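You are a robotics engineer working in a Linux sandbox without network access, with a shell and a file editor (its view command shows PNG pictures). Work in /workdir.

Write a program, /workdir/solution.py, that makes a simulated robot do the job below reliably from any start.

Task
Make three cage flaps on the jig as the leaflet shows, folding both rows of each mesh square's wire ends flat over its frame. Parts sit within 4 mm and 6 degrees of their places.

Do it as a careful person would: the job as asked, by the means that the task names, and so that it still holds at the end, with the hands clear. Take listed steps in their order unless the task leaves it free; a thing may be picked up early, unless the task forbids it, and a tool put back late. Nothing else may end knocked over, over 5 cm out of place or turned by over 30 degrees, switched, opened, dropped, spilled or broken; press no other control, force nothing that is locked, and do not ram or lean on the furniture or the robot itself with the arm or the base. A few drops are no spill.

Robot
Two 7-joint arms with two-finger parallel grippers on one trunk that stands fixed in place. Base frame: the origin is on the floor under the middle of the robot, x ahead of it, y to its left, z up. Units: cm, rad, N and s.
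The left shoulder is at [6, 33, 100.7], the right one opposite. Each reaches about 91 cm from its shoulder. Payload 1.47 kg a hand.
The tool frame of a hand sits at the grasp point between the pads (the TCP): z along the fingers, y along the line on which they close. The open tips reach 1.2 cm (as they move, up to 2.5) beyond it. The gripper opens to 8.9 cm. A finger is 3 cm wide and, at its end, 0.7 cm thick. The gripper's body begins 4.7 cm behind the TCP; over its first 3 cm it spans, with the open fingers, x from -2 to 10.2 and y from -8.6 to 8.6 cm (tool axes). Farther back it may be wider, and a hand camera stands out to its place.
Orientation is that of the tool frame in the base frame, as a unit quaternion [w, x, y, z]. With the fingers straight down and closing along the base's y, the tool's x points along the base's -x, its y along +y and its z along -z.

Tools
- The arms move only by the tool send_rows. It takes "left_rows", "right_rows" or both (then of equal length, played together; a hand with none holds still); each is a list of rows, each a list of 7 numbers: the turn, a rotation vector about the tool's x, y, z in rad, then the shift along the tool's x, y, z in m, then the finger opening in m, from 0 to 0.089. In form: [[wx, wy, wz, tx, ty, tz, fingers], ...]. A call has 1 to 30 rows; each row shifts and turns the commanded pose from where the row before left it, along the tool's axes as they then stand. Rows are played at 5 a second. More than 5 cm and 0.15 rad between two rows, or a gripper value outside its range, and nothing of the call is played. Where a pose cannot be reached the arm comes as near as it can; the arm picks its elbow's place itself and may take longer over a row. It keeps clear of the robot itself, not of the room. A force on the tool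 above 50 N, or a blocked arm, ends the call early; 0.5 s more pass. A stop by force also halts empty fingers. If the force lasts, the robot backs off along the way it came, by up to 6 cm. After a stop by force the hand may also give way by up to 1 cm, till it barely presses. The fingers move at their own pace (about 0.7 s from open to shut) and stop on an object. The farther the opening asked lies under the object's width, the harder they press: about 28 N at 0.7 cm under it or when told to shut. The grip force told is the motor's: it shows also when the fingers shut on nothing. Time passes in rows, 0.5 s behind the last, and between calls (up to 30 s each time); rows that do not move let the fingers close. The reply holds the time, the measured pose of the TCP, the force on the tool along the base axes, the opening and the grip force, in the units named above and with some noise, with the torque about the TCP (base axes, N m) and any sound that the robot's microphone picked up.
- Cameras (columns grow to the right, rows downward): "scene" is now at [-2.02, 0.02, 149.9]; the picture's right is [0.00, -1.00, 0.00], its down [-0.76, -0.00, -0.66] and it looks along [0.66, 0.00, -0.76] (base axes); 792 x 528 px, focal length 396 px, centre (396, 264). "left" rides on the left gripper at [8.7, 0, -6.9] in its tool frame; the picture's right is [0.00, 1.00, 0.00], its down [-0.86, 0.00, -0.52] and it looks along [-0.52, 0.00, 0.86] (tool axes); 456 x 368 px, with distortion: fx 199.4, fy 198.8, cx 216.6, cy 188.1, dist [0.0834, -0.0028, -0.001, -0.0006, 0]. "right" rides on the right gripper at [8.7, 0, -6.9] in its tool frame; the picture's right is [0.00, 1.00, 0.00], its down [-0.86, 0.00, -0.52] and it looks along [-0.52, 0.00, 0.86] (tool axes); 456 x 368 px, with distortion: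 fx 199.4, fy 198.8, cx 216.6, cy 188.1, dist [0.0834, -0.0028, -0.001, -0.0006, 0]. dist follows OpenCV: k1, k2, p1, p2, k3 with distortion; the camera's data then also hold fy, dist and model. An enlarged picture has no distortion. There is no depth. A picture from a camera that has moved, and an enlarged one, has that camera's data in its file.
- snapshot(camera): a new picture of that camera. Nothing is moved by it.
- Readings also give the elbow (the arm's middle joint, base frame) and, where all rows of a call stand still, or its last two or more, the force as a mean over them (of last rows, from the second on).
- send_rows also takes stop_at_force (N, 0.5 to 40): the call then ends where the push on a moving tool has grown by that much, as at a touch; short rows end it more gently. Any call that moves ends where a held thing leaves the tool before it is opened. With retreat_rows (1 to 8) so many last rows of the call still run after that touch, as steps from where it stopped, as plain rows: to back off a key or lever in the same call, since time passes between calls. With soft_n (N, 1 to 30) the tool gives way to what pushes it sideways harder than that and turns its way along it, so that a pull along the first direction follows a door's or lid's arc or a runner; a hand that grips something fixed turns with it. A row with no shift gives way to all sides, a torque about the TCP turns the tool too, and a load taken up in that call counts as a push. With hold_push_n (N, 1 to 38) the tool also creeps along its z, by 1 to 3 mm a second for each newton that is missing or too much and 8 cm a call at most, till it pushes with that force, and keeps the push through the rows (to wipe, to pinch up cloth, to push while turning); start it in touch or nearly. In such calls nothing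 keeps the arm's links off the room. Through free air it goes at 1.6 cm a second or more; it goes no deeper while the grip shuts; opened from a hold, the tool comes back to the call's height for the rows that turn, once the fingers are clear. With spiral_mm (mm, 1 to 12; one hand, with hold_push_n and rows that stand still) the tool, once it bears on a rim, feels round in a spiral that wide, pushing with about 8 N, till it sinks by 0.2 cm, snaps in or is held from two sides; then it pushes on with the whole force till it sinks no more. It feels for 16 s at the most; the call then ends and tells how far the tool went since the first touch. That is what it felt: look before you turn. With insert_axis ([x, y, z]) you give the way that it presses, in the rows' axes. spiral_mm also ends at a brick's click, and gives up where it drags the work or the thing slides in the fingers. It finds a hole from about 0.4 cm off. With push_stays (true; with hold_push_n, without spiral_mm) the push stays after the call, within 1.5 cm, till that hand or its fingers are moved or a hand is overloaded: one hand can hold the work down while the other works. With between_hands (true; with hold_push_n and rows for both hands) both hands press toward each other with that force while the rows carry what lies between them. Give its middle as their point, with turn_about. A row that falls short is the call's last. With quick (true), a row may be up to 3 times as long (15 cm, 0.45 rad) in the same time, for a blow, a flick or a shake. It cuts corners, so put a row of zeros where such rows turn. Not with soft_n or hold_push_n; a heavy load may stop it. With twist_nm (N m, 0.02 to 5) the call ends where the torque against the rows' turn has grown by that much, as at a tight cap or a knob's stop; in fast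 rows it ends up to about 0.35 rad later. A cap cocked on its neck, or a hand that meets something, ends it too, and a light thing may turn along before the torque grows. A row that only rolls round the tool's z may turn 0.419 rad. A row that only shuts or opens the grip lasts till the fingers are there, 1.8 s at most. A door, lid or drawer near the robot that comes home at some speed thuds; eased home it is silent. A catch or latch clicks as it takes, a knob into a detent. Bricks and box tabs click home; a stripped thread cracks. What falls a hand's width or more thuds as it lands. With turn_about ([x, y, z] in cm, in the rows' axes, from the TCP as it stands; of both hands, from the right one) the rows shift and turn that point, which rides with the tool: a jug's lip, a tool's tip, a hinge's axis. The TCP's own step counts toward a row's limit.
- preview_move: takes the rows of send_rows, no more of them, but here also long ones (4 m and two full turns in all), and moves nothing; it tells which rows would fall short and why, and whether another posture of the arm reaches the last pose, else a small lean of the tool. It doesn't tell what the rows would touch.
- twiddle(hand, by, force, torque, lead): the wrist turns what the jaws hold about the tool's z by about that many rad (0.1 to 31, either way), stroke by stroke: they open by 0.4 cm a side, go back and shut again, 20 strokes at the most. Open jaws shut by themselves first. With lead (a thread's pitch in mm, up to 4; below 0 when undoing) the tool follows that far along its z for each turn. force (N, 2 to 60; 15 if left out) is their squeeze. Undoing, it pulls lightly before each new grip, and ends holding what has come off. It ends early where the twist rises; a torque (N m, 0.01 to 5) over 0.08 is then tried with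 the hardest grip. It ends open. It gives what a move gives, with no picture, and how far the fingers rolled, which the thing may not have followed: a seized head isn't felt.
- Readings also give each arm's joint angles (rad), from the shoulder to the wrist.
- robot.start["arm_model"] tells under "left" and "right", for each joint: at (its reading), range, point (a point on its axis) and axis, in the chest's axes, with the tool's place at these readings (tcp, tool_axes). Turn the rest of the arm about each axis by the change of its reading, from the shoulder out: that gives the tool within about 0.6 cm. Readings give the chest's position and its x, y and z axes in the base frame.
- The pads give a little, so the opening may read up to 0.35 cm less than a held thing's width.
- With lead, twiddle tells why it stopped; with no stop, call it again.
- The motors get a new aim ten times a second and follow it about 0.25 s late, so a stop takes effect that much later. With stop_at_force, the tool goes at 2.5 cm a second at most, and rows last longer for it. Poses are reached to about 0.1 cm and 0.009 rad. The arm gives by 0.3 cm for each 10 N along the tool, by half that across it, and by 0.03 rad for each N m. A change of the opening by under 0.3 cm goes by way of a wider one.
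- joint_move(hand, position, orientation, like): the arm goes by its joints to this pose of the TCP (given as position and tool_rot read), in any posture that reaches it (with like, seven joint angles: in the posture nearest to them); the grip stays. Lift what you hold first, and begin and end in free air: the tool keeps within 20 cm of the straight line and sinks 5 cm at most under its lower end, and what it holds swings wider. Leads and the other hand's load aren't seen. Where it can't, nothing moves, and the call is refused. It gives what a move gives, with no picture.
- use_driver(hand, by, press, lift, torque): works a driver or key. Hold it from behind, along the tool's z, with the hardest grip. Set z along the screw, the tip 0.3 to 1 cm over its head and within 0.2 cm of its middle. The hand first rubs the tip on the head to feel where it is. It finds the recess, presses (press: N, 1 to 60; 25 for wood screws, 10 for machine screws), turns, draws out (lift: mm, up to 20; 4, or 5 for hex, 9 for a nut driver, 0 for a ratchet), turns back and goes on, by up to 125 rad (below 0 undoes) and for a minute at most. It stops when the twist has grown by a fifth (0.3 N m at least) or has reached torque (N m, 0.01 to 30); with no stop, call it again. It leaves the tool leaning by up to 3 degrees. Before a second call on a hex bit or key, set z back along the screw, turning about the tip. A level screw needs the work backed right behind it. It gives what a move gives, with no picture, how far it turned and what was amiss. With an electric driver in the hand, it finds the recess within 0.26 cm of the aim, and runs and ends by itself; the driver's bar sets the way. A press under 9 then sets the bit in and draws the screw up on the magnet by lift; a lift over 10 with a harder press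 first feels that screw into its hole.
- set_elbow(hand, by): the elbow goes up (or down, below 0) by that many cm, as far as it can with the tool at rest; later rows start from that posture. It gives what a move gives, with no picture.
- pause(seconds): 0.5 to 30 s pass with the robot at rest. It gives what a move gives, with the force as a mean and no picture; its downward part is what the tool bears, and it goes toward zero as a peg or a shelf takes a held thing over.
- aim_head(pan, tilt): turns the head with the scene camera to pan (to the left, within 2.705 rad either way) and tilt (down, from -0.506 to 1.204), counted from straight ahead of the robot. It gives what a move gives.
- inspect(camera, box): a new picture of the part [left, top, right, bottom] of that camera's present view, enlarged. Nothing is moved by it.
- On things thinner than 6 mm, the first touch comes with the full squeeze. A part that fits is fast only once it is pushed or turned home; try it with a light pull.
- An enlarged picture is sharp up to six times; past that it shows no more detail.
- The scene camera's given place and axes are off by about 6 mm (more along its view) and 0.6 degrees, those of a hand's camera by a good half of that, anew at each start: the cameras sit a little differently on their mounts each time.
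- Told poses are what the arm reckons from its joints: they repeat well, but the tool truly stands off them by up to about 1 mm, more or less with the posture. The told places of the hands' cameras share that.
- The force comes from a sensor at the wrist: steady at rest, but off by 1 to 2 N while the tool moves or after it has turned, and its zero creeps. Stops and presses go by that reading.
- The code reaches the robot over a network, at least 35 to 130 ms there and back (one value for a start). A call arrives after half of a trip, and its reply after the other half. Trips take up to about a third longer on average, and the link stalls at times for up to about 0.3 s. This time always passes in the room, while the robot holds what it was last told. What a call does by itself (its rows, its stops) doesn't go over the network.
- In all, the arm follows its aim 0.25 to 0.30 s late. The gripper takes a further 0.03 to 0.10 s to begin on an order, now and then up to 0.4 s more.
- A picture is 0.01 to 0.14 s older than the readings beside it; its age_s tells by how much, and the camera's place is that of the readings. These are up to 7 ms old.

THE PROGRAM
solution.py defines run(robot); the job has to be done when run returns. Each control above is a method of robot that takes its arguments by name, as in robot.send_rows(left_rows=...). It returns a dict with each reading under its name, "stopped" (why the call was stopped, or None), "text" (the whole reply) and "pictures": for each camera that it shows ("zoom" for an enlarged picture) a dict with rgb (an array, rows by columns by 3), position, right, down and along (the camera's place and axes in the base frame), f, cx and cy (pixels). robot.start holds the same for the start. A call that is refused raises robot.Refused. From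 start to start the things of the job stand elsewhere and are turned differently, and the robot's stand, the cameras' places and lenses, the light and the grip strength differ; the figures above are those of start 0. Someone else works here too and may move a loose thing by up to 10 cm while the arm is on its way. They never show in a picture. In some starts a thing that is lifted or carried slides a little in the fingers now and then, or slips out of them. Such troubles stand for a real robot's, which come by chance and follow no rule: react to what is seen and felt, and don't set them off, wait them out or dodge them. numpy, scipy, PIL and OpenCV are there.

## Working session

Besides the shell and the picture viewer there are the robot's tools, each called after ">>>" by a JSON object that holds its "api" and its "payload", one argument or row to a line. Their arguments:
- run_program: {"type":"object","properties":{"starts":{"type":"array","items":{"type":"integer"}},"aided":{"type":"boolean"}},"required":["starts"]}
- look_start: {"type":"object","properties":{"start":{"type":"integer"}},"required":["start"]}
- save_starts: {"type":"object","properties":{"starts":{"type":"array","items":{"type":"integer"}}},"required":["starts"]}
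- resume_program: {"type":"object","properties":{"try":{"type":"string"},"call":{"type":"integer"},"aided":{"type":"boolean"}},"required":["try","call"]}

Start 0 reads:
clock: 0.0
left_position: [28.75, 65.97, 107.75]
left_tool_rot: [0.0, 0.0, 1.0, 0.0]
left_ft_force: [0.0, 0.0, 0.0]
left_wrist_torque: [0.0, 0.0, 0.0]
left_opening: 8.88
left_grasp_force: 0.1
left_joint angles: [-0.579, -0.281, -0.332, 1.998, -0.091, 1.412, 2.258]
left_elbow: [2.21, 32.63, 130.22]
right_position: [38.92, -4.41, 109.06]
right_tool_rot: [0.0, 0.0, 1.0, 0.0]
right_ft_force: [0.0, 0.0, 0.0]
right_wrist_torque: [0.0, 0.0, 0.0]
right_opening: 8.88
right_grasp_force: 0.0
right_joint angles: [0.658, -0.143, 0.052, 1.843, 0.007, 1.442, -2.433]
right_elbow: [6.6, -32.2, 130.39]
chest position: [0.01, -0.01, 100.7]
chest axes: [[1.0, 0.0, 0.0], [0.0, 1.0, 0.0], [0.0, 0.0, 1.0]]
head pan, tilt: [0.002, 0.857]
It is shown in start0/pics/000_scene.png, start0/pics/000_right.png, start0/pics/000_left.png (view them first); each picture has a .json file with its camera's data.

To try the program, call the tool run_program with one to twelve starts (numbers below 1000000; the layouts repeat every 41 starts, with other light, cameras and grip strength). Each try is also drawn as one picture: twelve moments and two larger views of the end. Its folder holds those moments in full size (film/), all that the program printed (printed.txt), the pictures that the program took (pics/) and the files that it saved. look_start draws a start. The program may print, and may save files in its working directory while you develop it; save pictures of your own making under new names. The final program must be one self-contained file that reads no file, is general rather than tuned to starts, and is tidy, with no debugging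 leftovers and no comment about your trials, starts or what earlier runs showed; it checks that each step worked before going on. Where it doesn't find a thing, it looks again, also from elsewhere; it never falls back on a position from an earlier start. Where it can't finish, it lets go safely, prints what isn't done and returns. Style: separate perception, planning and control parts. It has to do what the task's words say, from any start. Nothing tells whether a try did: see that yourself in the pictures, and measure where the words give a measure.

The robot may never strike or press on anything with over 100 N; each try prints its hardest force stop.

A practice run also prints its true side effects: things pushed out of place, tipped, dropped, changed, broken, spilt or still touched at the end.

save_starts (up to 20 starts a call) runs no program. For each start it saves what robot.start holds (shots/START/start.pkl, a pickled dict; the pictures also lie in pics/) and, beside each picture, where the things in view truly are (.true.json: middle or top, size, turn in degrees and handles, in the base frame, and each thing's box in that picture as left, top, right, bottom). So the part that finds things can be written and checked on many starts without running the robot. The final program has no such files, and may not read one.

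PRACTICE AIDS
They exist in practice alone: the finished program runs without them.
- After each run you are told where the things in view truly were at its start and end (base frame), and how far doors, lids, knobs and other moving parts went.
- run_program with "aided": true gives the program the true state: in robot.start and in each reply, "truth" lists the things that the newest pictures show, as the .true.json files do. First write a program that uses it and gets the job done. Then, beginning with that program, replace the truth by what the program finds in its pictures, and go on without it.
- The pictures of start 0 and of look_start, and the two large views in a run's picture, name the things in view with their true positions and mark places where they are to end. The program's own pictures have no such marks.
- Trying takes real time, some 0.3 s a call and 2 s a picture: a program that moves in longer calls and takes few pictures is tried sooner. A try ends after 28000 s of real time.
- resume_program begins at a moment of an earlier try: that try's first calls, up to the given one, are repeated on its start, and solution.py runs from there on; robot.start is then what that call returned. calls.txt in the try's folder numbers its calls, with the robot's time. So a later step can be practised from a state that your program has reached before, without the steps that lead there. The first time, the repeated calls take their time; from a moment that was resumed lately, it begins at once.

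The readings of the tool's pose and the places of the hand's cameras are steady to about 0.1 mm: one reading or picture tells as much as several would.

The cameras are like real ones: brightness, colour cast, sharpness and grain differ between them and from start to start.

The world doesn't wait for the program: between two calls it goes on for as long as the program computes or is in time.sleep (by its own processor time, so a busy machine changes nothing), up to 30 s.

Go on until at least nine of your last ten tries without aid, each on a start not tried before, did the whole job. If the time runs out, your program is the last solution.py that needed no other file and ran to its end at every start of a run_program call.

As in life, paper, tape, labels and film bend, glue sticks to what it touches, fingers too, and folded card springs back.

```bash
cd /workdir; ls -laR . | head -50; cat start0/pics/*.json; nproc; free -g
```

```text
.:
total 16
drwxr-xr-x  4 agent agent 4096 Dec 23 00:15 .
drwxr-xr-x 22 root  root  4096 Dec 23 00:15 ..
drwxr-xr-x  2 agent agent 4096 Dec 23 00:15 pics
drwxr-xr-x  3 agent agent 4096 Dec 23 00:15 start0

./pics:
total 8
drwxr-xr-x 2 agent agent 4096 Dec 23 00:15 .
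drwxr-xr-x 4 agent agent 4096 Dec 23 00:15 ..

./start0:
total 12
drwxr-xr-x 3 agent agent 4096 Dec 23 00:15 .
drwxr-xr-x 4 agent agent 4096 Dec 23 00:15 ..
drwxr-xr-x 2 agent agent 4096 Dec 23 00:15 pics

./start0/pics:
total 988
drwxr-xr-x 2 agent agent   4096 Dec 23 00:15 .
drwxr-xr-x 3 agent agent   4096 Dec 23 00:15 ..
-rw-r--r-- 1 agent agent    271 Jan  1  1970 000_left.json
-rw-r--r-- 1 agent agent 202233 Jan  1  1970 000_left.png
-rw-r--r-- 1 agent agent    271 Jan  1  1970 000_right.json
-rw-r--r-- 1 agent agent 221897 Jan  1  1970 000_right.png
-rw-r--r-- 1 agent agent    191 Jan  1  1970 000_scene.json
-rw-r--r-- 1 agent agent 560069 Jan  1  1970 000_scene.png
{"position": [20.09, 66.01, 114.63], "right": [0.0005, 1.0, -0.0015], "down": [0.8559, 0.0003, 0.517], "along": [0.517, -0.0015, -0.8559], "f": 199.4, "cx": 216.6, "cy": 188.1, "fy": 198.8, "dist": [0.0834, -0.0028, -0.001, -0.0006, 0], "model": "radial", "age_s": 0.032}{"position": [30.21, -4.43, 116.04], "right": [-0.0, 1.0, -0.0008], "down": [0.8563, 0.0004, 0.5164], "along": [0.5164, -0.0007, -0.8563], "f": 199.4, "cx": 216.6, "cy": 188.1, "fy": 198.8, "dist": [0.0834, -0.0028, -0.001, -0.0006, 0], "model": "radial", "age_s": 0.049}{"position": [-2.02, 0.02, 149.9], "right": [0.0025, -1.0, 0.0], "down": [-0.7553, -0.0019, -0.6554], "along": [0.6554, 0.0016, -0.7553], "f": 395.6, "cx": 396.0, "cy": 264.0, "age_s": 0.025}2
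               total        used        free      shared  buff/cache   available
Mem:               3           0           3           0           0           3
Swap:              0           0           0
```

View /workdir/start0/pics/000_scene.png

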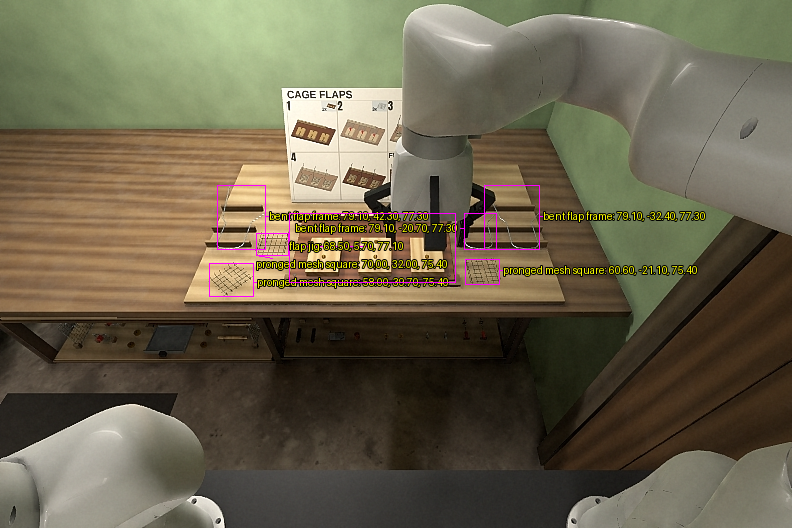

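View /workdir/start0/pics/000_right.png

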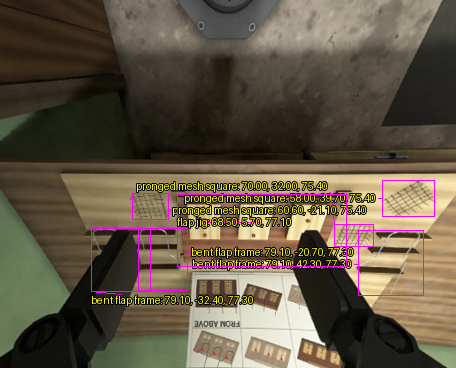

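View /workdir/start0/pics/000_left.png

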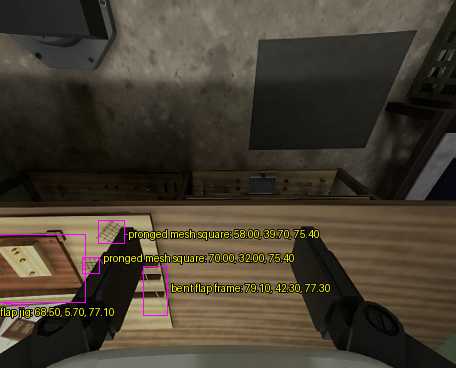

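>>> {"api": "save_starts", "payload": {
  "starts": [0,1,2,3,4,5,6,7,8,9,10,11]
}}

```text
shots/0: start.pkl, pics/000_scene.true.json, pics/000_right.true.json, pics/000_left.true.json
shots/1: start.pkl, pics/000_scene.true.json, pics/000_right.true.json, pics/000_left.true.json
shots/2: start.pkl, pics/000_scene.true.json, pics/000_right.true.json, pics/000_left.true.json
shots/3: start.pkl, pics/000_scene.true.json, pics/000_right.true.json, pics/000_left.true.json
shots/4: start.pkl, pics/000_scene.true.json, pics/000_right.true.json, pics/000_left.true.json
shots/5: start.pkl, pics/000_scene.true.json, pics/000_right.true.json, pics/000_left.true.json
shots/6: start.pkl, pics/000_scene.true.json, pics/000_right.true.json, pics/000_left.true.json
shots/7: start.pkl, pics/000_scene.true.json, pics/000_right.true.json, pics/000_left.true.json
shots/8: start.pkl, pics/000_scene.true.json, pics/000_right.true.json, pics/000_left.true.json
shots/9: start.pkl, pics/000_scene.true.json, pics/000_right.true.json, pics/000_left.true.json
shots/10: start.pkl, pics/000_scene.true.json, pics/000_right.true.json, pics/000_left.true.json
shots/11: start.pkl, pics/000_scene.true.json, pics/000_right.true.json, pics/000_left.true.json
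```

```bash
cd /workdir; ls shots/0 shots/0/pics; cat shots/0/pics/000_scene.true.json; echo; python3 -c "
import pickle
s=pickle.load(open('shots/0/start.pkl','rb'))
for k,v in s.items():
    if k=='pictures':
        for c,p in v.items(): print(c,{a:(b if a!='rgb' else b.shape) for a,b in p.items()})
    else: print(k,repr(v))
"; python3 -V; pip list 2>/dev/null
```

```text
shots/0:
pics
start.pkl

shots/0/pics:
000_left.json
000_left.png
000_left.true.json
000_right.json
000_right.png
000_right.true.json
000_scene.json
000_scene.png
000_scene.true.json
{"time_s": 0.0, "things": [{"name": "pronged mesh square", "centre": [58.0, 39.7, 75.4], "size": [7.3, 8.0, 0.5], "yaw": 48.0, "tilt": 0, "foot_top_z": [75.2, 75.7], "box": [209, 263, 253, 296]}, {"name": "bent flap frame", "centre": [79.1, 42.3, 77.3], "size": [13.2, 26.0, 0.3], "yaw": -90.0, "tilt": 0, "foot_top_z": [77.2, 77.4], "box": [217, 185, 265, 249]}, {"name": "pronged mesh square", "centre": [70.0, 32.0, 75.4], "size": [7.3, 8.0, 0.5], "yaw": -90.0, "tilt": 0, "foot_top_z": [75.2, 75.7], "box": [256, 233, 288, 255]}, {"name": "bent flap frame", "centre": [79.1, -20.7, 77.3], "size": [13.2, 26.0, 0.3], "yaw": -90.0, "tilt": 0, "foot_top_z": [77.1, 77.5], "box": [464, 213, 496, 249]}, {"name": "pronged mesh square", "centre": [60.6, -21.1, 75.4], "size": [7.3, 8.0, 0.5], "yaw": 95.0, "tilt": 0, "foot_top_z": [75.2, 75.7], "box": [465, 259, 499, 284]}, {"name": "bent flap frame", "centre": [79.1, -32.4, 77.3], "size": [13.2, 26.0, 0.3], "yaw": -90.0, "tilt": 0, "foot_top_z": [77.2, 77.4], "box": [484, 185, 539, 249]}, {"name": "flap jig", "centre": [68.5, 5.7, 77.1], "size": [39.5, 23.0, 3.9], "yaw": -90.0, "tilt": 0, "foot_top_z": [75.2, 79.1], "box": [289, 213, 455, 282]}]}
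stopped None
text 'clock: 0.0\nleft_position: [28.75, 65.97, 107.75]\nleft_tool_rot: [0.0, 0.0, 1.0, 0.0]\nleft_ft_force: [0.0, 0.0, 0.0]\nleft_wrist_torque: [0.0, 0.0, 0.0]\nleft_opening: 8.88\nleft_grasp_force: 0.1\nleft_joint angles: [-0.579, -0.281, -0.332, 1.998, -0.091, 1.412, 2.258]\nleft_elbow: [2.21, 32.63, 130.22]\nright_position: [38.92, -4.41, 109.06]\nright_tool_rot: [0.0, 0.0, 1.0, 0.0]\nright_ft_force: [0.0, 0.0, 0.0]\nright_wrist_torque: [0.0, 0.0, 0.0]\nright_opening: 8.88\nright_grasp_force: 0.0\nright_joint angles: [0.658, -0.143, 0.052, 1.843, 0.007, 1.442, -2.433]\nright_elbow: [6.6, -32.2, 130.39]\nchest position: [0.01, -0.01, 100.7]\nchest axes: [[1.0, 0.0, 0.0], [0.0, 1.0, 0.0], [0.0, 0.0, 1.0]]\nhead pan, tilt: [0.002, 0.857]'
clock 0.0
left_position [28.75, 65.97, 107.75]
left_tool_rot [0.0, 0.0, 1.0, 0.0]
left_ft_force [0.0, 0.0, 0.0]
left_wrist_torque [0.0, 0.0, 0.0]
left_opening 8.88
left_grasp_force 0.1
left_joint angles [-0.579, -0.281, -0.332, 1.998, -0.091, 1.412, 2.258]
left_elbow [2.21, 32.63, 130.22]
right_position [38.92, -4.41, 109.06]
right_tool_rot [0.0, 0.0, 1.0, 0.0]
right_ft_force [0.0, 0.0, 0.0]
right_wrist_torque [0.0, 0.0, 0.0]
right_opening 8.88
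right_grasp_force 0.0
right_joint angles [0.658, -0.143, 0.052, 1.843, 0.007, 1.442, -2.433]
right_elbow [6.6, -32.2, 130.39]
chest position [0.01, -0.01, 100.7]
chest axes [[1.0, 0.0, 0.0], [0.0, 1.0, 0.0], [0.0, 0.0, 1.0]]
head pan, tilt [0.002, 0.857]
scene {'position': array([-2.020e+00,  2.000e-02,  1.499e+02]), 'right': array([ 0.0025, -1.    ,  0.    ]), 'down': array([-0.7553, -0.0019, -0.6554]), 'along': array([ 0.6554,  0.0016, -0.7553]), 'f': 395.6, 'cx': 396.0, 'cy': 264.0, 'age_s': 0.025, 'rgb': (528, 792, 3)}
right {'position': array([ 30.21,  -4.43, 116.04]), 'right': array([-0.e+00,  1.e+00, -8.e-04]), 'down': array([8.563e-01, 4.000e-04, 5.164e-01]), 'along': array([ 5.164e-01, -7.000e-04, -8.563e-01]), 'f': 199.4, 'cx': 216.6, 'cy': 188.1, 'fy': 198.8, 'dist': array([ 0.0834, -0.0028, -0.001 , -0.0006,  0.    ]), 'model': 'radial', 'age_s': 0.049, 'rgb': (368, 456, 3)}
left {'position': array([ 20.09,  66.01, 114.63]), 'right': array([ 5.0e-04,  1.0e+00, -1.5e-03]), 'down': array([8.559e-01, 3.000e-04, 5.170e-01]), 'along': array([ 0.517 , -0.0015, -0.8559]), 'f': 199.4, 'cx': 216.6, 'cy': 188.1, 'fy': 198.8, 'dist': array([ 0.0834, -0.0028, -0.001 , -0.0006,  0.    ]), 'model': 'radial', 'age_s': 0.032, 'rgb': (368, 456, 3)}
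arm_model {'left': {'at': [-0.57893, -0.28187, -0.33091, 1.9977, -0.09111, 1.41197, 2.25846], 'range': [[-3.05433, 3.05433], [-2.02458, 2.05949], [-3.05433, 3.05433], [-0.05236, 3.15905], [-3.05433, 3.05433], [-1.65806, 3.10669], [-3.05433, 3.05433]], 'point': [[6.0, 33.0, 0.0], [6.0, 33.0, 0.0], [-0.82, 28.54, 28.14], [2.24, 32.58, 29.53], [23.93, 60.11, 31.72], [23.93, 60.11, 31.72], [28.76, 65.98, 22.02]], 'axis': [[0.0, 0.0, -1.0], [-0.5471, 0.837, 0.0], [0.2328, 0.1521, -0.9606], [-0.7787, 0.6208, -0.0904], [-0.6267, -0.763, 0.1583], [-0.7728, 0.6346, -0.0006], [-0.0004, 0.0005, 1.0]], 'slides': [False, False, False, False, False, False, False], 'tcp': [28.76, 65.97, 7.04], 'tool_axes': [[-1.0, -0.0002, -0.0004], [-0.0002, 1.0, -0.0005], [0.0004, -0.0005, -1.0]]}, 'right': {'at': [0.65851, -0.14294, 0.05219, 1.84254, 0.00785, 1.44182, -2.43316], 'range': [[-3.05433, 3.05433], [-2.02458, 2.05949], [-3.05433, 3.05433], [-0.05236, 3.15905], [-3.05433, 3.05433], [-1.65806, 3.10669], [-3.05433, 3.05433]], 'point': [[6.0, -33.0, 0.0], [6.0, -33.0, 0.0], [2.7, -35.55, 29.0], [6.63, -32.16, 29.75], [33.13, -9.35, 33.03], [33.13, -9.35, 33.03], [38.89, -4.4, 23.33]], 'axis': [[0.0, 0.0, 1.0], [-0.6119, 0.7909, 0.0], [-0.1127, -0.0872, 0.9898], [-0.652, 0.7582, -0.0074], [0.7525, 0.6459, -0.1286], [-0.6512, 0.7589, 0.0003], [-0.0002, 0.0003, -1.0]], 'slides': [False, False, False, False, False, False, False], 'tcp': [38.89, -4.39, 8.35], 'tool_axes': [[-1.0, -0.0008, 0.0002], [-0.0008, 1.0, 0.0003], [-0.0002, 0.0003, -1.0]]}}
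Python 3.13.15
```

```bash
cd /workdir; python3 -c "
from PIL import Image
ims=[Image.open(f'shots/{i}/pics/000_scene.png').crop((100,40,700,360)) for i in range(12)]
W=Image.new('RGB',(1800,1280))
for i,im in enumerate(ims): W.paste(im,((i%3)*600,(i//3)*320))
W.save('/tmp/m.png')
"
```

```text
(no output)
```

View /tmp/m.png

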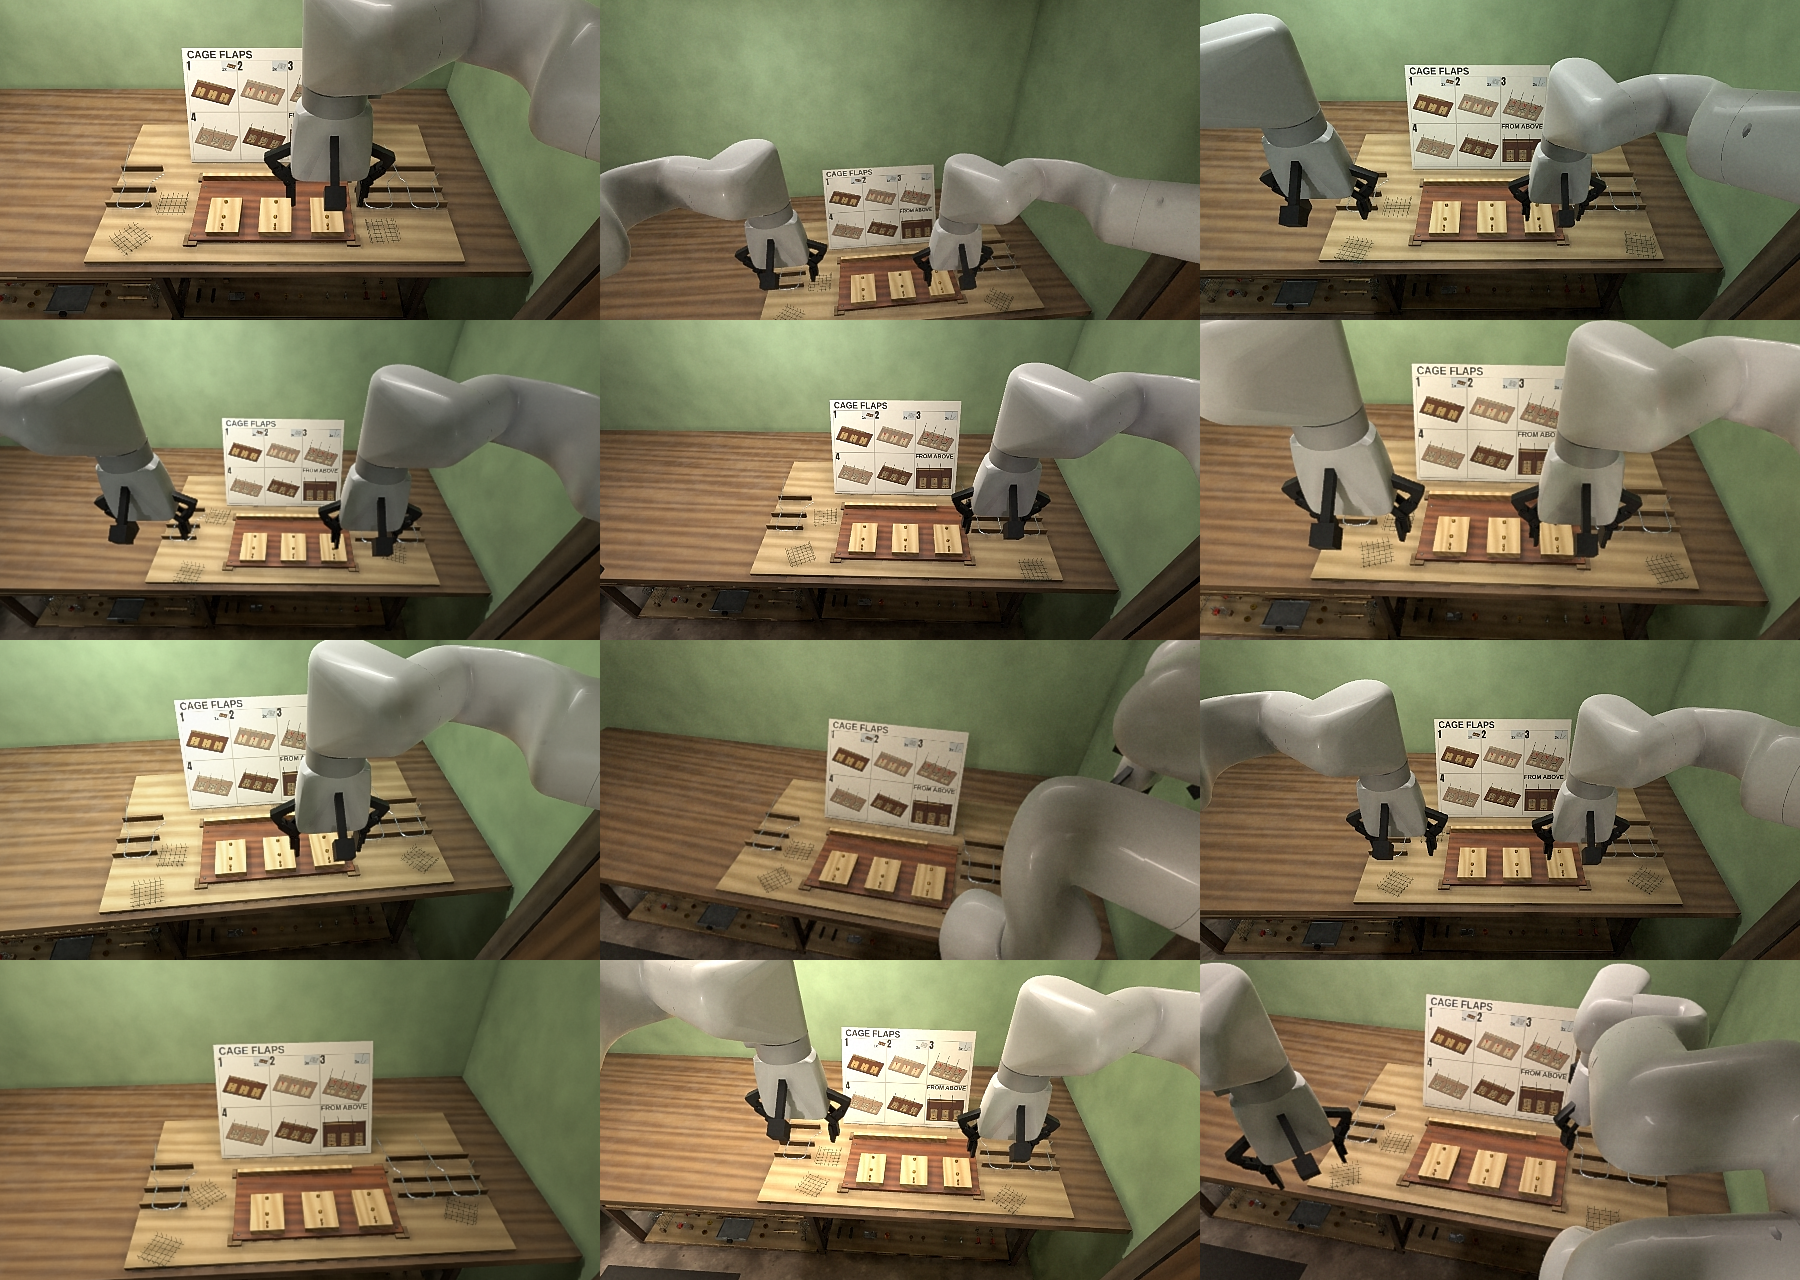

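```bash
cd /workdir; python3 - <<'E'
import json,pickle
for i in range(12):
    s=pickle.load(open(f'shots/{i}/start.pkl','rb'))
    print(i,s['left_position'],s['left_tool_rot'],s['right_position'],s['right_tool_rot'],s['head pan, tilt'],s['chest position'],s['pictures']['scene']['position'],s['pictures']['scene']['f'],s['pictures']['left']['f'])
    print('   ',s['left_joint angles'],s['right_joint angles'])
    for t in json.load(open(f'shots/{i}/pics/000_scene.true.json'))['things']:
        print('    ',t['name'],t['centre'],t['size'],t['yaw'],t['tilt'],t['foot_top_z'])
E
cat > solution.py <<'E'
from PIL import Image
def run(robot):
    print(robot.start.get('truth'))
    print([m for m in dir(robot) if not m.startswith('_')])
    boxes={'leaf':[325,115,465,220],'l1':[328,125,378,175],'l2':[372,125,422,175],'l3':[415,125,465,175],'l4':[328,170,378,220],'l5':[372,170,422,220],'l6':[412,170,462,220],'jig':[325,215,480,300],'left':[245,205,345,300],'right':[470,215,570,305]}
    for k,b in boxes.items():
        r=robot.inspect(camera='scene',box=b)
        p=r['pictures']['zoom']
        print(k,p['rgb'].shape,{a:b for a,b in p.items() if a!='rgb'})
        print(r['text'])
E
```

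```text
0 [28.75, 65.97, 107.75] [0.0, 0.0, 1.0, 0.0] [38.92, -4.41, 109.06] [0.0, 0.0, 1.0, 0.0] [0.002, 0.857] [0.01, -0.01, 100.7] [-2.020e+00  2.000e-02  1.499e+02] 395.6 199.4
    [-0.579, -0.281, -0.332, 1.998, -0.091, 1.412, 2.258] [0.658, -0.143, 0.052, 1.843, 0.007, 1.442, -2.433]
     pronged mesh square [58.0, 39.7, 75.4] [7.3, 8.0, 0.5] 48.0 0 [75.2, 75.7]
     bent flap frame [79.1, 42.3, 77.3] [13.2, 26.0, 0.3] -90.0 0 [77.2, 77.4]
     pronged mesh square [70.0, 32.0, 75.4] [7.3, 8.0, 0.5] -90.0 0 [75.2, 75.7]
     bent flap frame [79.1, -20.7, 77.3] [13.2, 26.0, 0.3] -90.0 0 [77.1, 77.5]
     pronged mesh square [60.6, -21.1, 75.4] [7.3, 8.0, 0.5] 95.0 0 [75.2, 75.7]
     bent flap frame [79.1, -32.4, 77.3] [13.2, 26.0, 0.3] -90.0 0 [77.2, 77.4]
     flap jig [68.5, 5.7, 77.1] [39.5, 23.0, 3.9] -90.0 0 [75.2, 79.1]
1 [43.31, 16.31, 106.91] [0.0, 0.001, 1.0, 0.0] [42.66, -17.83, 103.04] [0.0, 0.0, 1.0, 0.0] [-0.112, 0.649] [0.01, -0.01, 100.71] [ -1.11  -1.02 151.69] 298.7 199.4
    [0.693, -0.246, -0.237, 1.997, -0.059, 1.384, -2.669] [1.429, -0.463, -0.862, 2.128, -0.354, 1.342, -2.435]
     pronged mesh square [56.5, 25.5, 75.4] [7.3, 8.0, 0.5] -31.0 0 [75.2, 75.7]
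     bent flap frame [79.1, 27.3, 77.3] [13.2, 26.0, 0.3] -90.0 0 [77.2, 77.4]
     pronged mesh square [70.0, 17.0, 75.4] [7.3, 8.0, 0.5] -90.0 0 [75.2, 75.7]
     bent flap frame [79.1, -35.7, 77.3] [13.2, 26.0, 0.3] -90.0 0 [77.1, 77.5]
     pronged mesh square [56.0, -40.6, 75.4] [7.3, 8.0, 0.5] -132.0 0 [75.2, 75.7]
     bent flap frame [79.1, -47.4, 77.3] [13.2, 26.0, 0.3] -90.0 0 [77.2, 77.4]
     flap jig [68.5, -9.3, 77.1] [39.5, 23.0, 3.9] -90.0 0 [75.2, 79.1]
2 [38.61, 25.5, 107.55] [0.001, 0.0, 1.0, 0.0] [44.82, -11.52, 100.0] [0.0, 0.0, 1.0, 0.0] [-0.007, 0.857] [0.0, 0.01, 100.71] [-2.0400e+00 -5.0000e-02  1.4989e+02] 362.5 199.4
    [1.431, -0.831, -0.777, 2.152, -0.546, 1.639, -2.337] [0.62, -0.106, -0.11, 2.063, -0.012, 1.185, -2.627]
     pronged mesh square [54.4, 35.5, 75.4] [7.3, 8.0, 0.5] 166.0 0 [75.2, 75.7]
     bent flap frame [79.1, 37.3, 77.3] [13.2, 26.0, 0.3] -90.0 0 [77.2, 77.4]
     pronged mesh square [70.0, 27.0, 75.4] [7.3, 8.0, 0.5] -90.0 0 [75.2, 75.7]
     bent flap frame [79.1, -25.7, 77.3] [13.2, 26.0, 0.3] -90.0 0 [77.1, 77.5]
     pronged mesh square [55.9, -38.7, 75.4] [7.3, 8.0, 0.5] 80.0 0 [75.2, 75.7]
     bent flap frame [79.1, -37.4, 77.3] [13.2, 26.0, 0.3] -90.0 0 [77.2, 77.4]
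     flap jig [68.5, 0.7, 77.1] [39.5, 23.0, 3.9] -90.0 0 [75.2, 79.1]Traceback (most recent call last):
  File "<stdin>", line 7, in <module>
KeyError: 'size'
```

>>> {"api": "run_program", "payload": {
  "starts": [4],
  "aided": true
}}

```text
start 4: the program ran to its end; ended at 1 s after 10 calls; force stops 0; side effects: none; picture: runs/002_start4/film.png
truly, at the start (base frame, cm): pronged mesh square middle [58.6, 30.9, 75.4], turned -64.0 degrees; bent flap frame middle [79.1, 37.3, 77.3], turned -90.0 degrees; pronged mesh square middle [74.5, 26.2, 75.4], turned 100.0 degrees; bent flap frame middle [79.1, -25.7, 77.3], turned -90.0 degrees; pronged mesh square middle [54.3, -36.5, 75.4], turned 5.0 degrees; bent flap frame middle [79.1, -37.4, 77.3], turned -90.0 degrees; flap jig middle [68.5, 0.7, 77.1], turned -90.0 degrees
truly, at the end (base frame, cm): pronged mesh square middle [58.6, 30.9, 75.4], turned -64.0 degrees; bent flap frame middle [79.1, 37.3, 77.3], turned -90.0 degrees; pronged mesh square middle [74.5, 26.2, 75.4], turned 100.0 degrees; bent flap frame middle [79.1, -25.7, 77.3], turned -90.0 degrees; pronged mesh square middle [54.3, -36.5, 75.4], turned 5.0 degrees; bent flap frame middle [79.1, -37.4, 77.3], turned -90.0 degrees; row of wire ends middle [50.7, -36.8, 76.1], turned to 0.0 degrees (shut -30.0, open 105.0); row of wire ends middle [57.9, -36.2, 76.1], turned to -0.0 degrees (shut -30.0, open 105.0); flap jig middle [68.5, 0.7, 77.1], turned -90.0 degrees
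truly, parts that move: row of wire ends turns from -30 (shut) to 105 (open) degrees: -0 at the start, -0 to -0 on the way, -0 at the end; row of wire ends turns from -30 (shut) to 105 (open) degrees: 0 at the start, 0 to 0 on the way, 0 at the end; row of wire ends turns from -30 (shut) to 105 (open) degrees: -0 at the start, -0 to -0 on the way, -0 at the end
'f': 3399.4, 'cx': 850.1, 'cy': 1467.8, 'age_s': 0.024}
10.56 times; it has an f, cx and cy of its own
l2 (528, 792, 3) {'position': array([ -2.07,   0.21, 149.83]), 'right': array([ 0.0263, -0.9997,  0.    ]), 'down': array([-0.7602, -0.02  , -0.6493]), 'along': array([ 0.6491,  0.0171, -0.7605]), 'f': 3399.4, 'cx': 385.4, 'cy': 1467.8, 'age_s': 0.027}
10.56 times; it has an f, cx and cy of its own
l3 (528, 792, 3) {'position': array([ -2.07,   0.21, 149.83]), 'right': array([ 0.0263, -0.9997,  0.    ]), 'down': array([-0.7602, -0.02  , -0.6493]), 'along': array([ 0.6491,  0.0171, -0.7605]), 'f': 3399.4, 'cx': -68.6, 'cy': 1467.8, 'age_s': 0.03}
10.56 times; it has an f, cx and cy of its own
l4 (528, 792, 3) {'position': array([ -2.07,   0.21, 149.83]), 'right': array([ 0.0263, -0.9997,  0.    ]), 'down': array([-0.7602, -0.02  , -0.6493]), 'along': array([ 0.6491,  0.0171, -0.7605]), 'f': 3399.4, 'cx': 850.1, 'cy': 992.6, 'age_s': 0.034}
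10.56 times; it has an f, cx and cy of its own
l5 (528, 792, 3) {'position': array([ -2.07,   0.21, 149.83]), 'right': array([ 0.0263, -0.9997,  0.    ]), 'down': array([-0.7602, -0.02  , -0.6493]), 'along': array([ 0.6491,  0.0171, -0.7605]), 'f': 3399.4, 'cx': 385.4, 'cy': 992.6, 'age_s': 0.037}
10.56 times; it has an f, cx and cy of its own
l6 (528, 792, 3) {'position': array([ -2.07,   0.21, 149.83]), 'right': array([ 0.0263, -0.9997,  0.    ]), 'down': array([-0.7602, -0.02  , -0.6493]), 'along': array([ 0.6491,  0.0171, -0.7605]), 'f': 3399.4, 'cx': -37.0, 'cy': 992.6, 'age_s': 0.041}
10.56 times; it has an f, cx and cy of its own
jig (528, 792, 3) {'position': array([ -2.07,   0.21, 149.83]), 'right': array([ 0.0263, -0.9997,  0.    ]), 'down': array([-0.7602, -0.02  , -0.6493]), 'along': array([ 0.6491,  0.0171, -0.7605]), 'f': 1644.9, 'cx': 362.8, 'cy': 297.2, 'age_s': 0.021}
5.11 times; it has an f, cx and cy of its own
left (528, 792, 3) {'position': array([ -2.07,   0.21, 149.83]), 'right': array([ 0.0263, -0.9997,  0.    ]), 'down': array([-0.7602, -0.02  , -0.6493]), 'along': array([ 0.6491,  0.0171, -0.7605]), 'f': 1789.2, 'cx': 957.3, 'cy': 327.9, 'age_s': 0.024}
5.56 times; it has an f, cx and cy of its own
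right (528, 792, 3) {'position': array([ -2.07,   0.21, 149.83]), 'right': array([ 0.0263, -0.9997,  0.    ]), 'down': array([-0.7602, -0.02  , -0.6493]), 'along': array([ 0.6491,  0.0171, -0.7605]), 'f': 1888.5, 'cx': -331.5, 'cy': 287.5, 'age_s': 0.038}
5.87 times; it has an f, cx and cy of its own
```

```bash
cd /workdir; ls -R runs/002_start4; head -c 5000 runs/002_start4/printed.txt; cat runs/002_start4/calls.txt; cat shots/3/pics/000_scene.true.json
```

```text
runs/002_start4:
calls.txt
film
film.png
pics
printed.txt
solution.py

runs/002_start4/film:
00_0s.png
01_0s.png
02_0s.png
03_0s.png
04_0s.png
05_0s.png
06_1s.png
07_1s.png
08_1s.png
09_1s.png
10_1s.png
11_1s.png

runs/002_start4/pics:
000_left.json
000_left.png
000_right.json
000_right.png
000_scene.json
000_scene.png
001_zoom.json
001_zoom.png
002_zoom.json
002_zoom.png
003_zoom.json
003_zoom.png
004_zoom.json
004_zoom.png
005_zoom.json
005_zoom.png
006_zoom.json
006_zoom.png
007_zoom.json
007_zoom.png
008_zoom.json
008_zoom.png
009_zoom.json
009_zoom.png
010_zoom.json
010_zoom.png
[{'name': 'pronged mesh square', 'centre': [58.6, 30.9, 75.4], 'size': [7.3, 8.0, 0.5], 'yaw': -64.0, 'tilt': 0, 'foot_top_z': [75.2, 75.7]}, {'name': 'bent flap frame', 'centre': [79.1, 37.3, 77.3], 'size': [13.2, 26.0, 0.3], 'yaw': -90.0, 'tilt': 0, 'foot_top_z': [77.2, 77.4]}, {'name': 'pronged mesh square', 'centre': [74.5, 26.2, 75.4], 'size': [7.3, 8.0, 0.5], 'yaw': 100.0, 'tilt': 0, 'foot_top_z': [75.2, 75.7]}, {'name': 'bent flap frame', 'centre': [79.1, -25.7, 77.3], 'size': [13.2, 26.0, 0.3], 'yaw': -90.0, 'tilt': 0, 'foot_top_z': [77.1, 77.5]}, {'name': 'pronged mesh square', 'centre': [54.3, -36.5, 75.4], 'size': [7.3, 8.0, 0.5], 'yaw': 5.0, 'tilt': 0, 'foot_top_z': [75.2, 75.7]}, {'name': 'bent flap frame', 'centre':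 [79.1, -37.4, 77.3], 'size': [13.2, 26.0, 0.3], 'yaw': -90.0, 'tilt': 0, 'foot_top_z': [77.2, 77.4]}, {'name': 'flap jig', 'centre': [68.5, 0.7, 77.1], 'size': [39.5, 23.0, 3.9], 'yaw': -90.0, 'tilt': 0, 'foot_top_z': [75.2, 79.1]}]
['Refused', 'start']
leaf (528, 792, 3) {'position': array([ -2.07,   0.21, 149.83]), 'right': array([ 0.0263, -0.9997,  0.    ]), 'down': array([-0.7602, -0.02  , -0.6493]), 'along': array([ 0.6491,  0.0171, -0.7605]), 'f': 1618.8, 'cx': 401.0, 'cy': 749.3, 'age_s': 0.053}
5.03 times; it has an f, cx and cy of its own
l1 (528, 792, 3) {'position': array([ -2.07,   0.21, 149.83]), 'right': array([ 0.0263, -0.9997,  0.    ]), 'down': array([-0.7602, -0.02  , -0.6493]), 'along': array([ 0.6491,  0.0171, -0.7605]), 'f': 3399.4, 'cx': 850.1, 'cy': 1467.8, 'age_s': 0.024}
10.56 times; it has an f, cx and cy of its own
l2 (528, 792, 3) {'position': array([ -2.07,   0.21, 149.83]), 'right': array([ 0.0263, -0.9997,  0.    ]), 'down': array([-0.7602, -0.02  , -0.6493]), 'along': array([ 0.6491,  0.0171, -0.7605]), 'f': 3399.4, 'cx': 385.4, 'cy': 1467.8, 'age_s': 0.027}
10.56 times; it has an f, cx and cy of its own
l3 (528, 792, 3) {'position': array([ -2.07,   0.21, 149.83]), 'right': array([ 0.0263, -0.9997,  0.    ]), 'down': array([-0.7602, -0.02  , -0.6493]), 'along': array([ 0.6491,  0.0171, -0.7605]), 'f': 3399.4, 'cx': -68.6, 'cy': 1467.8, 'age_s': 0.03}
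10.56 times; it has an f, cx and cy of its own
l4 (528, 792, 3) {'position': array([ -2.07,   0.21, 149.83]), 'right': array([ 0.0263, -0.9997,  0.    ]), 'down': array([-0.7602, -0.02  , -0.6493]), 'along': array([ 0.6491,  0.0171, -0.7605]), 'f': 3399.4, 'cx': 850.1, 'cy': 992.6, 'age_s': 0.034}
10.56 times; it has an f, cx and cy of its own
l5 (528, 792, 3) {'position': array([ -2.07,   0.21, 149.83]), 'right': array([ 0.0263, -0.9997,  0.    ]), 'down': array([-0.7602, -0.02  , -0.6493]), 'along': array([ 0.6491,  0.0171, -0.7605]), 'f': 3399.4, 'cx': 385.4, 'cy': 992.6, 'age_s': 0.037}
10.56 times; it has an f, cx and cy of its own
l6 (528, 792, 3) {'position': array([ -2.07,   0.21, 149.83]), 'right': array([ 0.0263, -0.9997,  0.    ]), 'down': array([-0.7602, -0.02  , -0.6493]), 'along': array([ 0.6491,  0.0171, -0.7605]), 'f': 3399.4, 'cx': -37.0, 'cy': 992.6, 'age_s': 0.041}
10.56 times; it has an f, cx and cy of its own
jig (528, 792, 3) {'position': array([ -2.07,   0.21, 149.83]), 'right': array([ 0.0263, -0.9997,  0.    ]), 'down': array([-0.7602, -0.02  , -0.6493]), 'along': array([ 0.6491,  0.0171, -0.7605]), 'f': 1644.9, 'cx': 362.8, 'cy': 297.2, 'age_s': 0.021}
5.11 times; it has an f, cx and cy of its own
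left (528, 792, 3) {'position': array([ -2.07,   0.21, 149.83]), 'right': array([ 0.0263, -0.9997,  0.    ]), 'down': array([-0.7602, -0.02  , -0.6493]), 'along': array([ 0.6491,  0.0171, -0.7605]), 'f': 1789.2, 'cx': 957.3, 'cy': 327.9, 'age_s': 0.024}
5.56 times; it has an f, cx and cy of its own
right (528, 792, 3) {'position': array([ -2.07,   0.21, 149.83]), 'right': array([ 0.0263, -0.9997,  0.    ]), 'down': array([-0.7602, -0.02  , -0.6493]), 'along': array([ 0.6491,  0.0171, -0.7605]), 'f': 1888.5, 'cx': -331.5, 'cy': 287.5, 'age_s': 0.038}
5.87 times; it has an f, cx and cy of its own
1 0.1 s inspect
2 0.1 s inspect
3 0.3 s inspect
4 0.4 s inspect
5 0.4 s inspect
6 0.5 s inspect
7 0.6 s inspect
8 0.7 s inspect
9 0.7 s inspect
10 0.8 s inspect
{"time_s": 0.0, "things": [{"name": "pronged mesh square", "centre": [54.5, 31.5, 75.4], "size": [7.3, 8.0, 0.5], "yaw": -11.0, "tilt": 0, "foot_top_z": [75.2, 75.7], "box": [274, 282, 305, 305]}, {"name": "bent flap frame", "centre": [79.1, 37.3, 77.3], "size": [13.2, 26.0, 0.3], "yaw": -90.0, "tilt": 0, "foot_top_z": [77.2, 77.4], "box": [270, 211, 306, 261]}, {"name": "pronged mesh square", "centre": [80.1, 27.1, 75.4], "size": [7.3, 8.0, 0.5], "yaw": -99.0, "tilt": 0, "foot_top_z": [75.2, 75.7], "box": [306, 229, 330, 246]}, {"name": "bent flap frame", "centre": [79.1, -25.7, 77.3], "size": [13.2, 26.0, 0.3], "yaw": -90.0, "tilt": 0, "foot_top_z": [77.1, 77.5]}, {"name": "pronged mesh square", "centre": [63.5, -32.5, 75.4], "size": [7.3, 8.0, 0.5], "yaw": -16.0, "tilt": 0, "foot_top_z": [75.2, 75.7], "box": [482, 265, 506, 284]}, {"name": "bent flap frame", "centre": [79.1, -37.4, 77.3], "size": [13.2, 26.0, 0.3], "yaw": -90.0, "tilt": 0, "foot_top_z": [77.2, 77.4]}]}
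```

View /workdir/runs/002_start4/film.png

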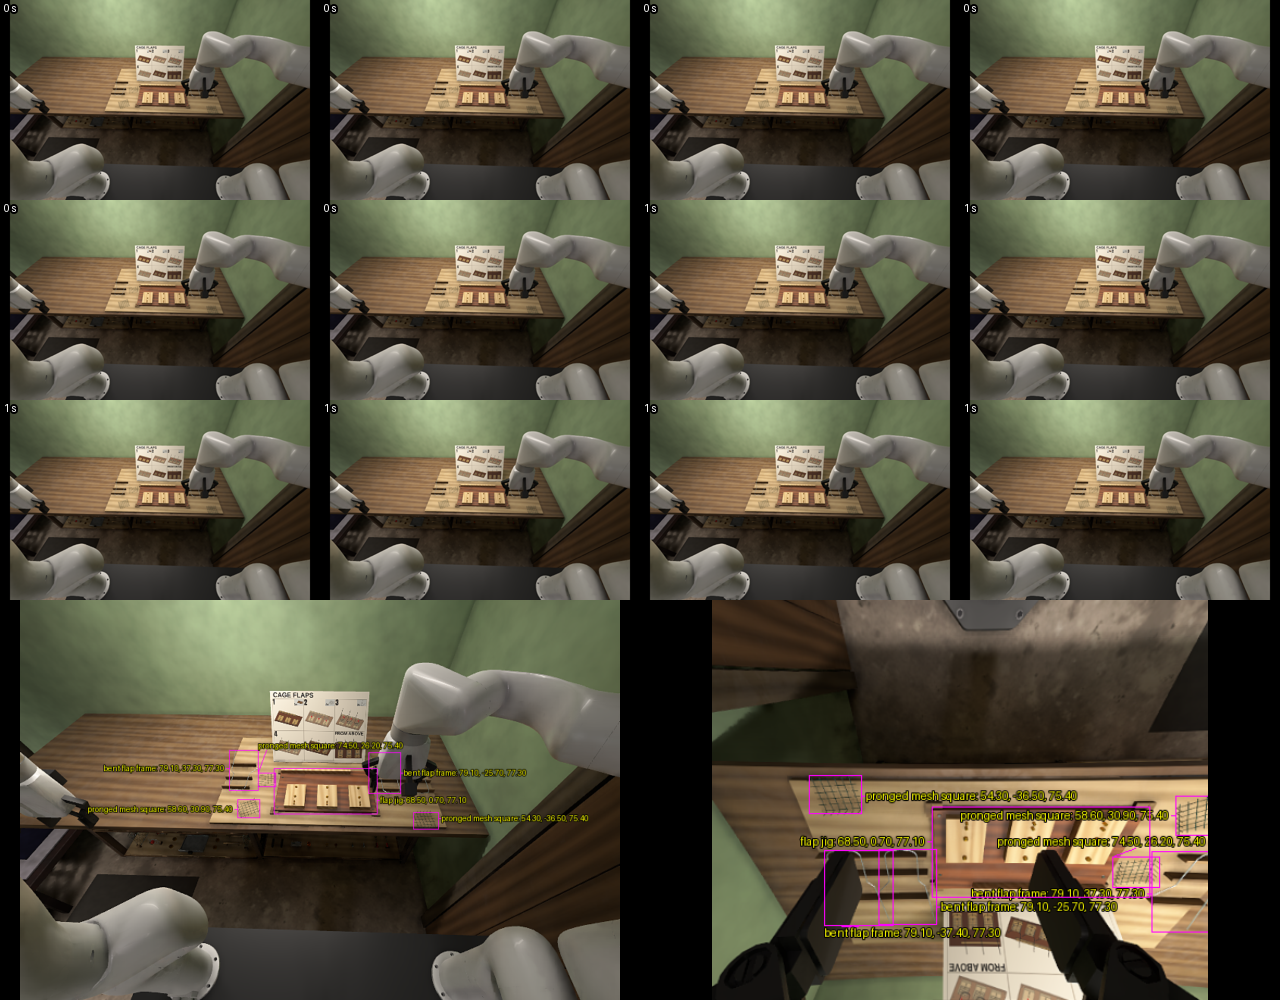

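View /workdir/runs/002_start4/pics/001_zoom.png

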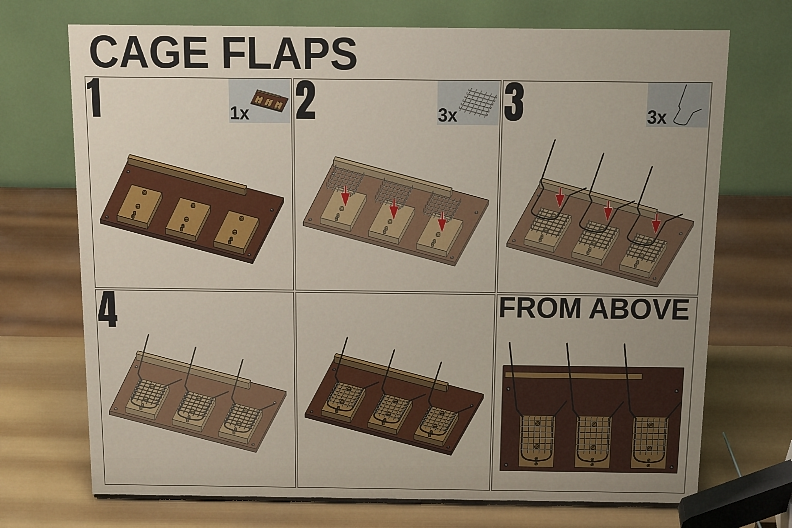

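```bash
cd /workdir; python3 -c "
from PIL import Image
ims=[Image.open(f'runs/002_start4/pics/00{i}_zoom.png').crop((100,0,700,528)) for i in range(2,8)]
W=Image.new('RGB',(1800,1056))
for i,im in enumerate(ims): W.paste(im,((i%3)*600,(i//3)*528))
W.save('/tmp/m.png')
ims=[Image.open(f'runs/002_start4/pics/{i:03d}_zoom.png') for i in range(8,11)]
W=Image.new('RGB',(1584,1056))
for i,im in enumerate(ims): W.paste(im,((i%2)*792,(i//2)*528))
W.save('/tmp/m2.png')
"
```

```text
(no output)
```

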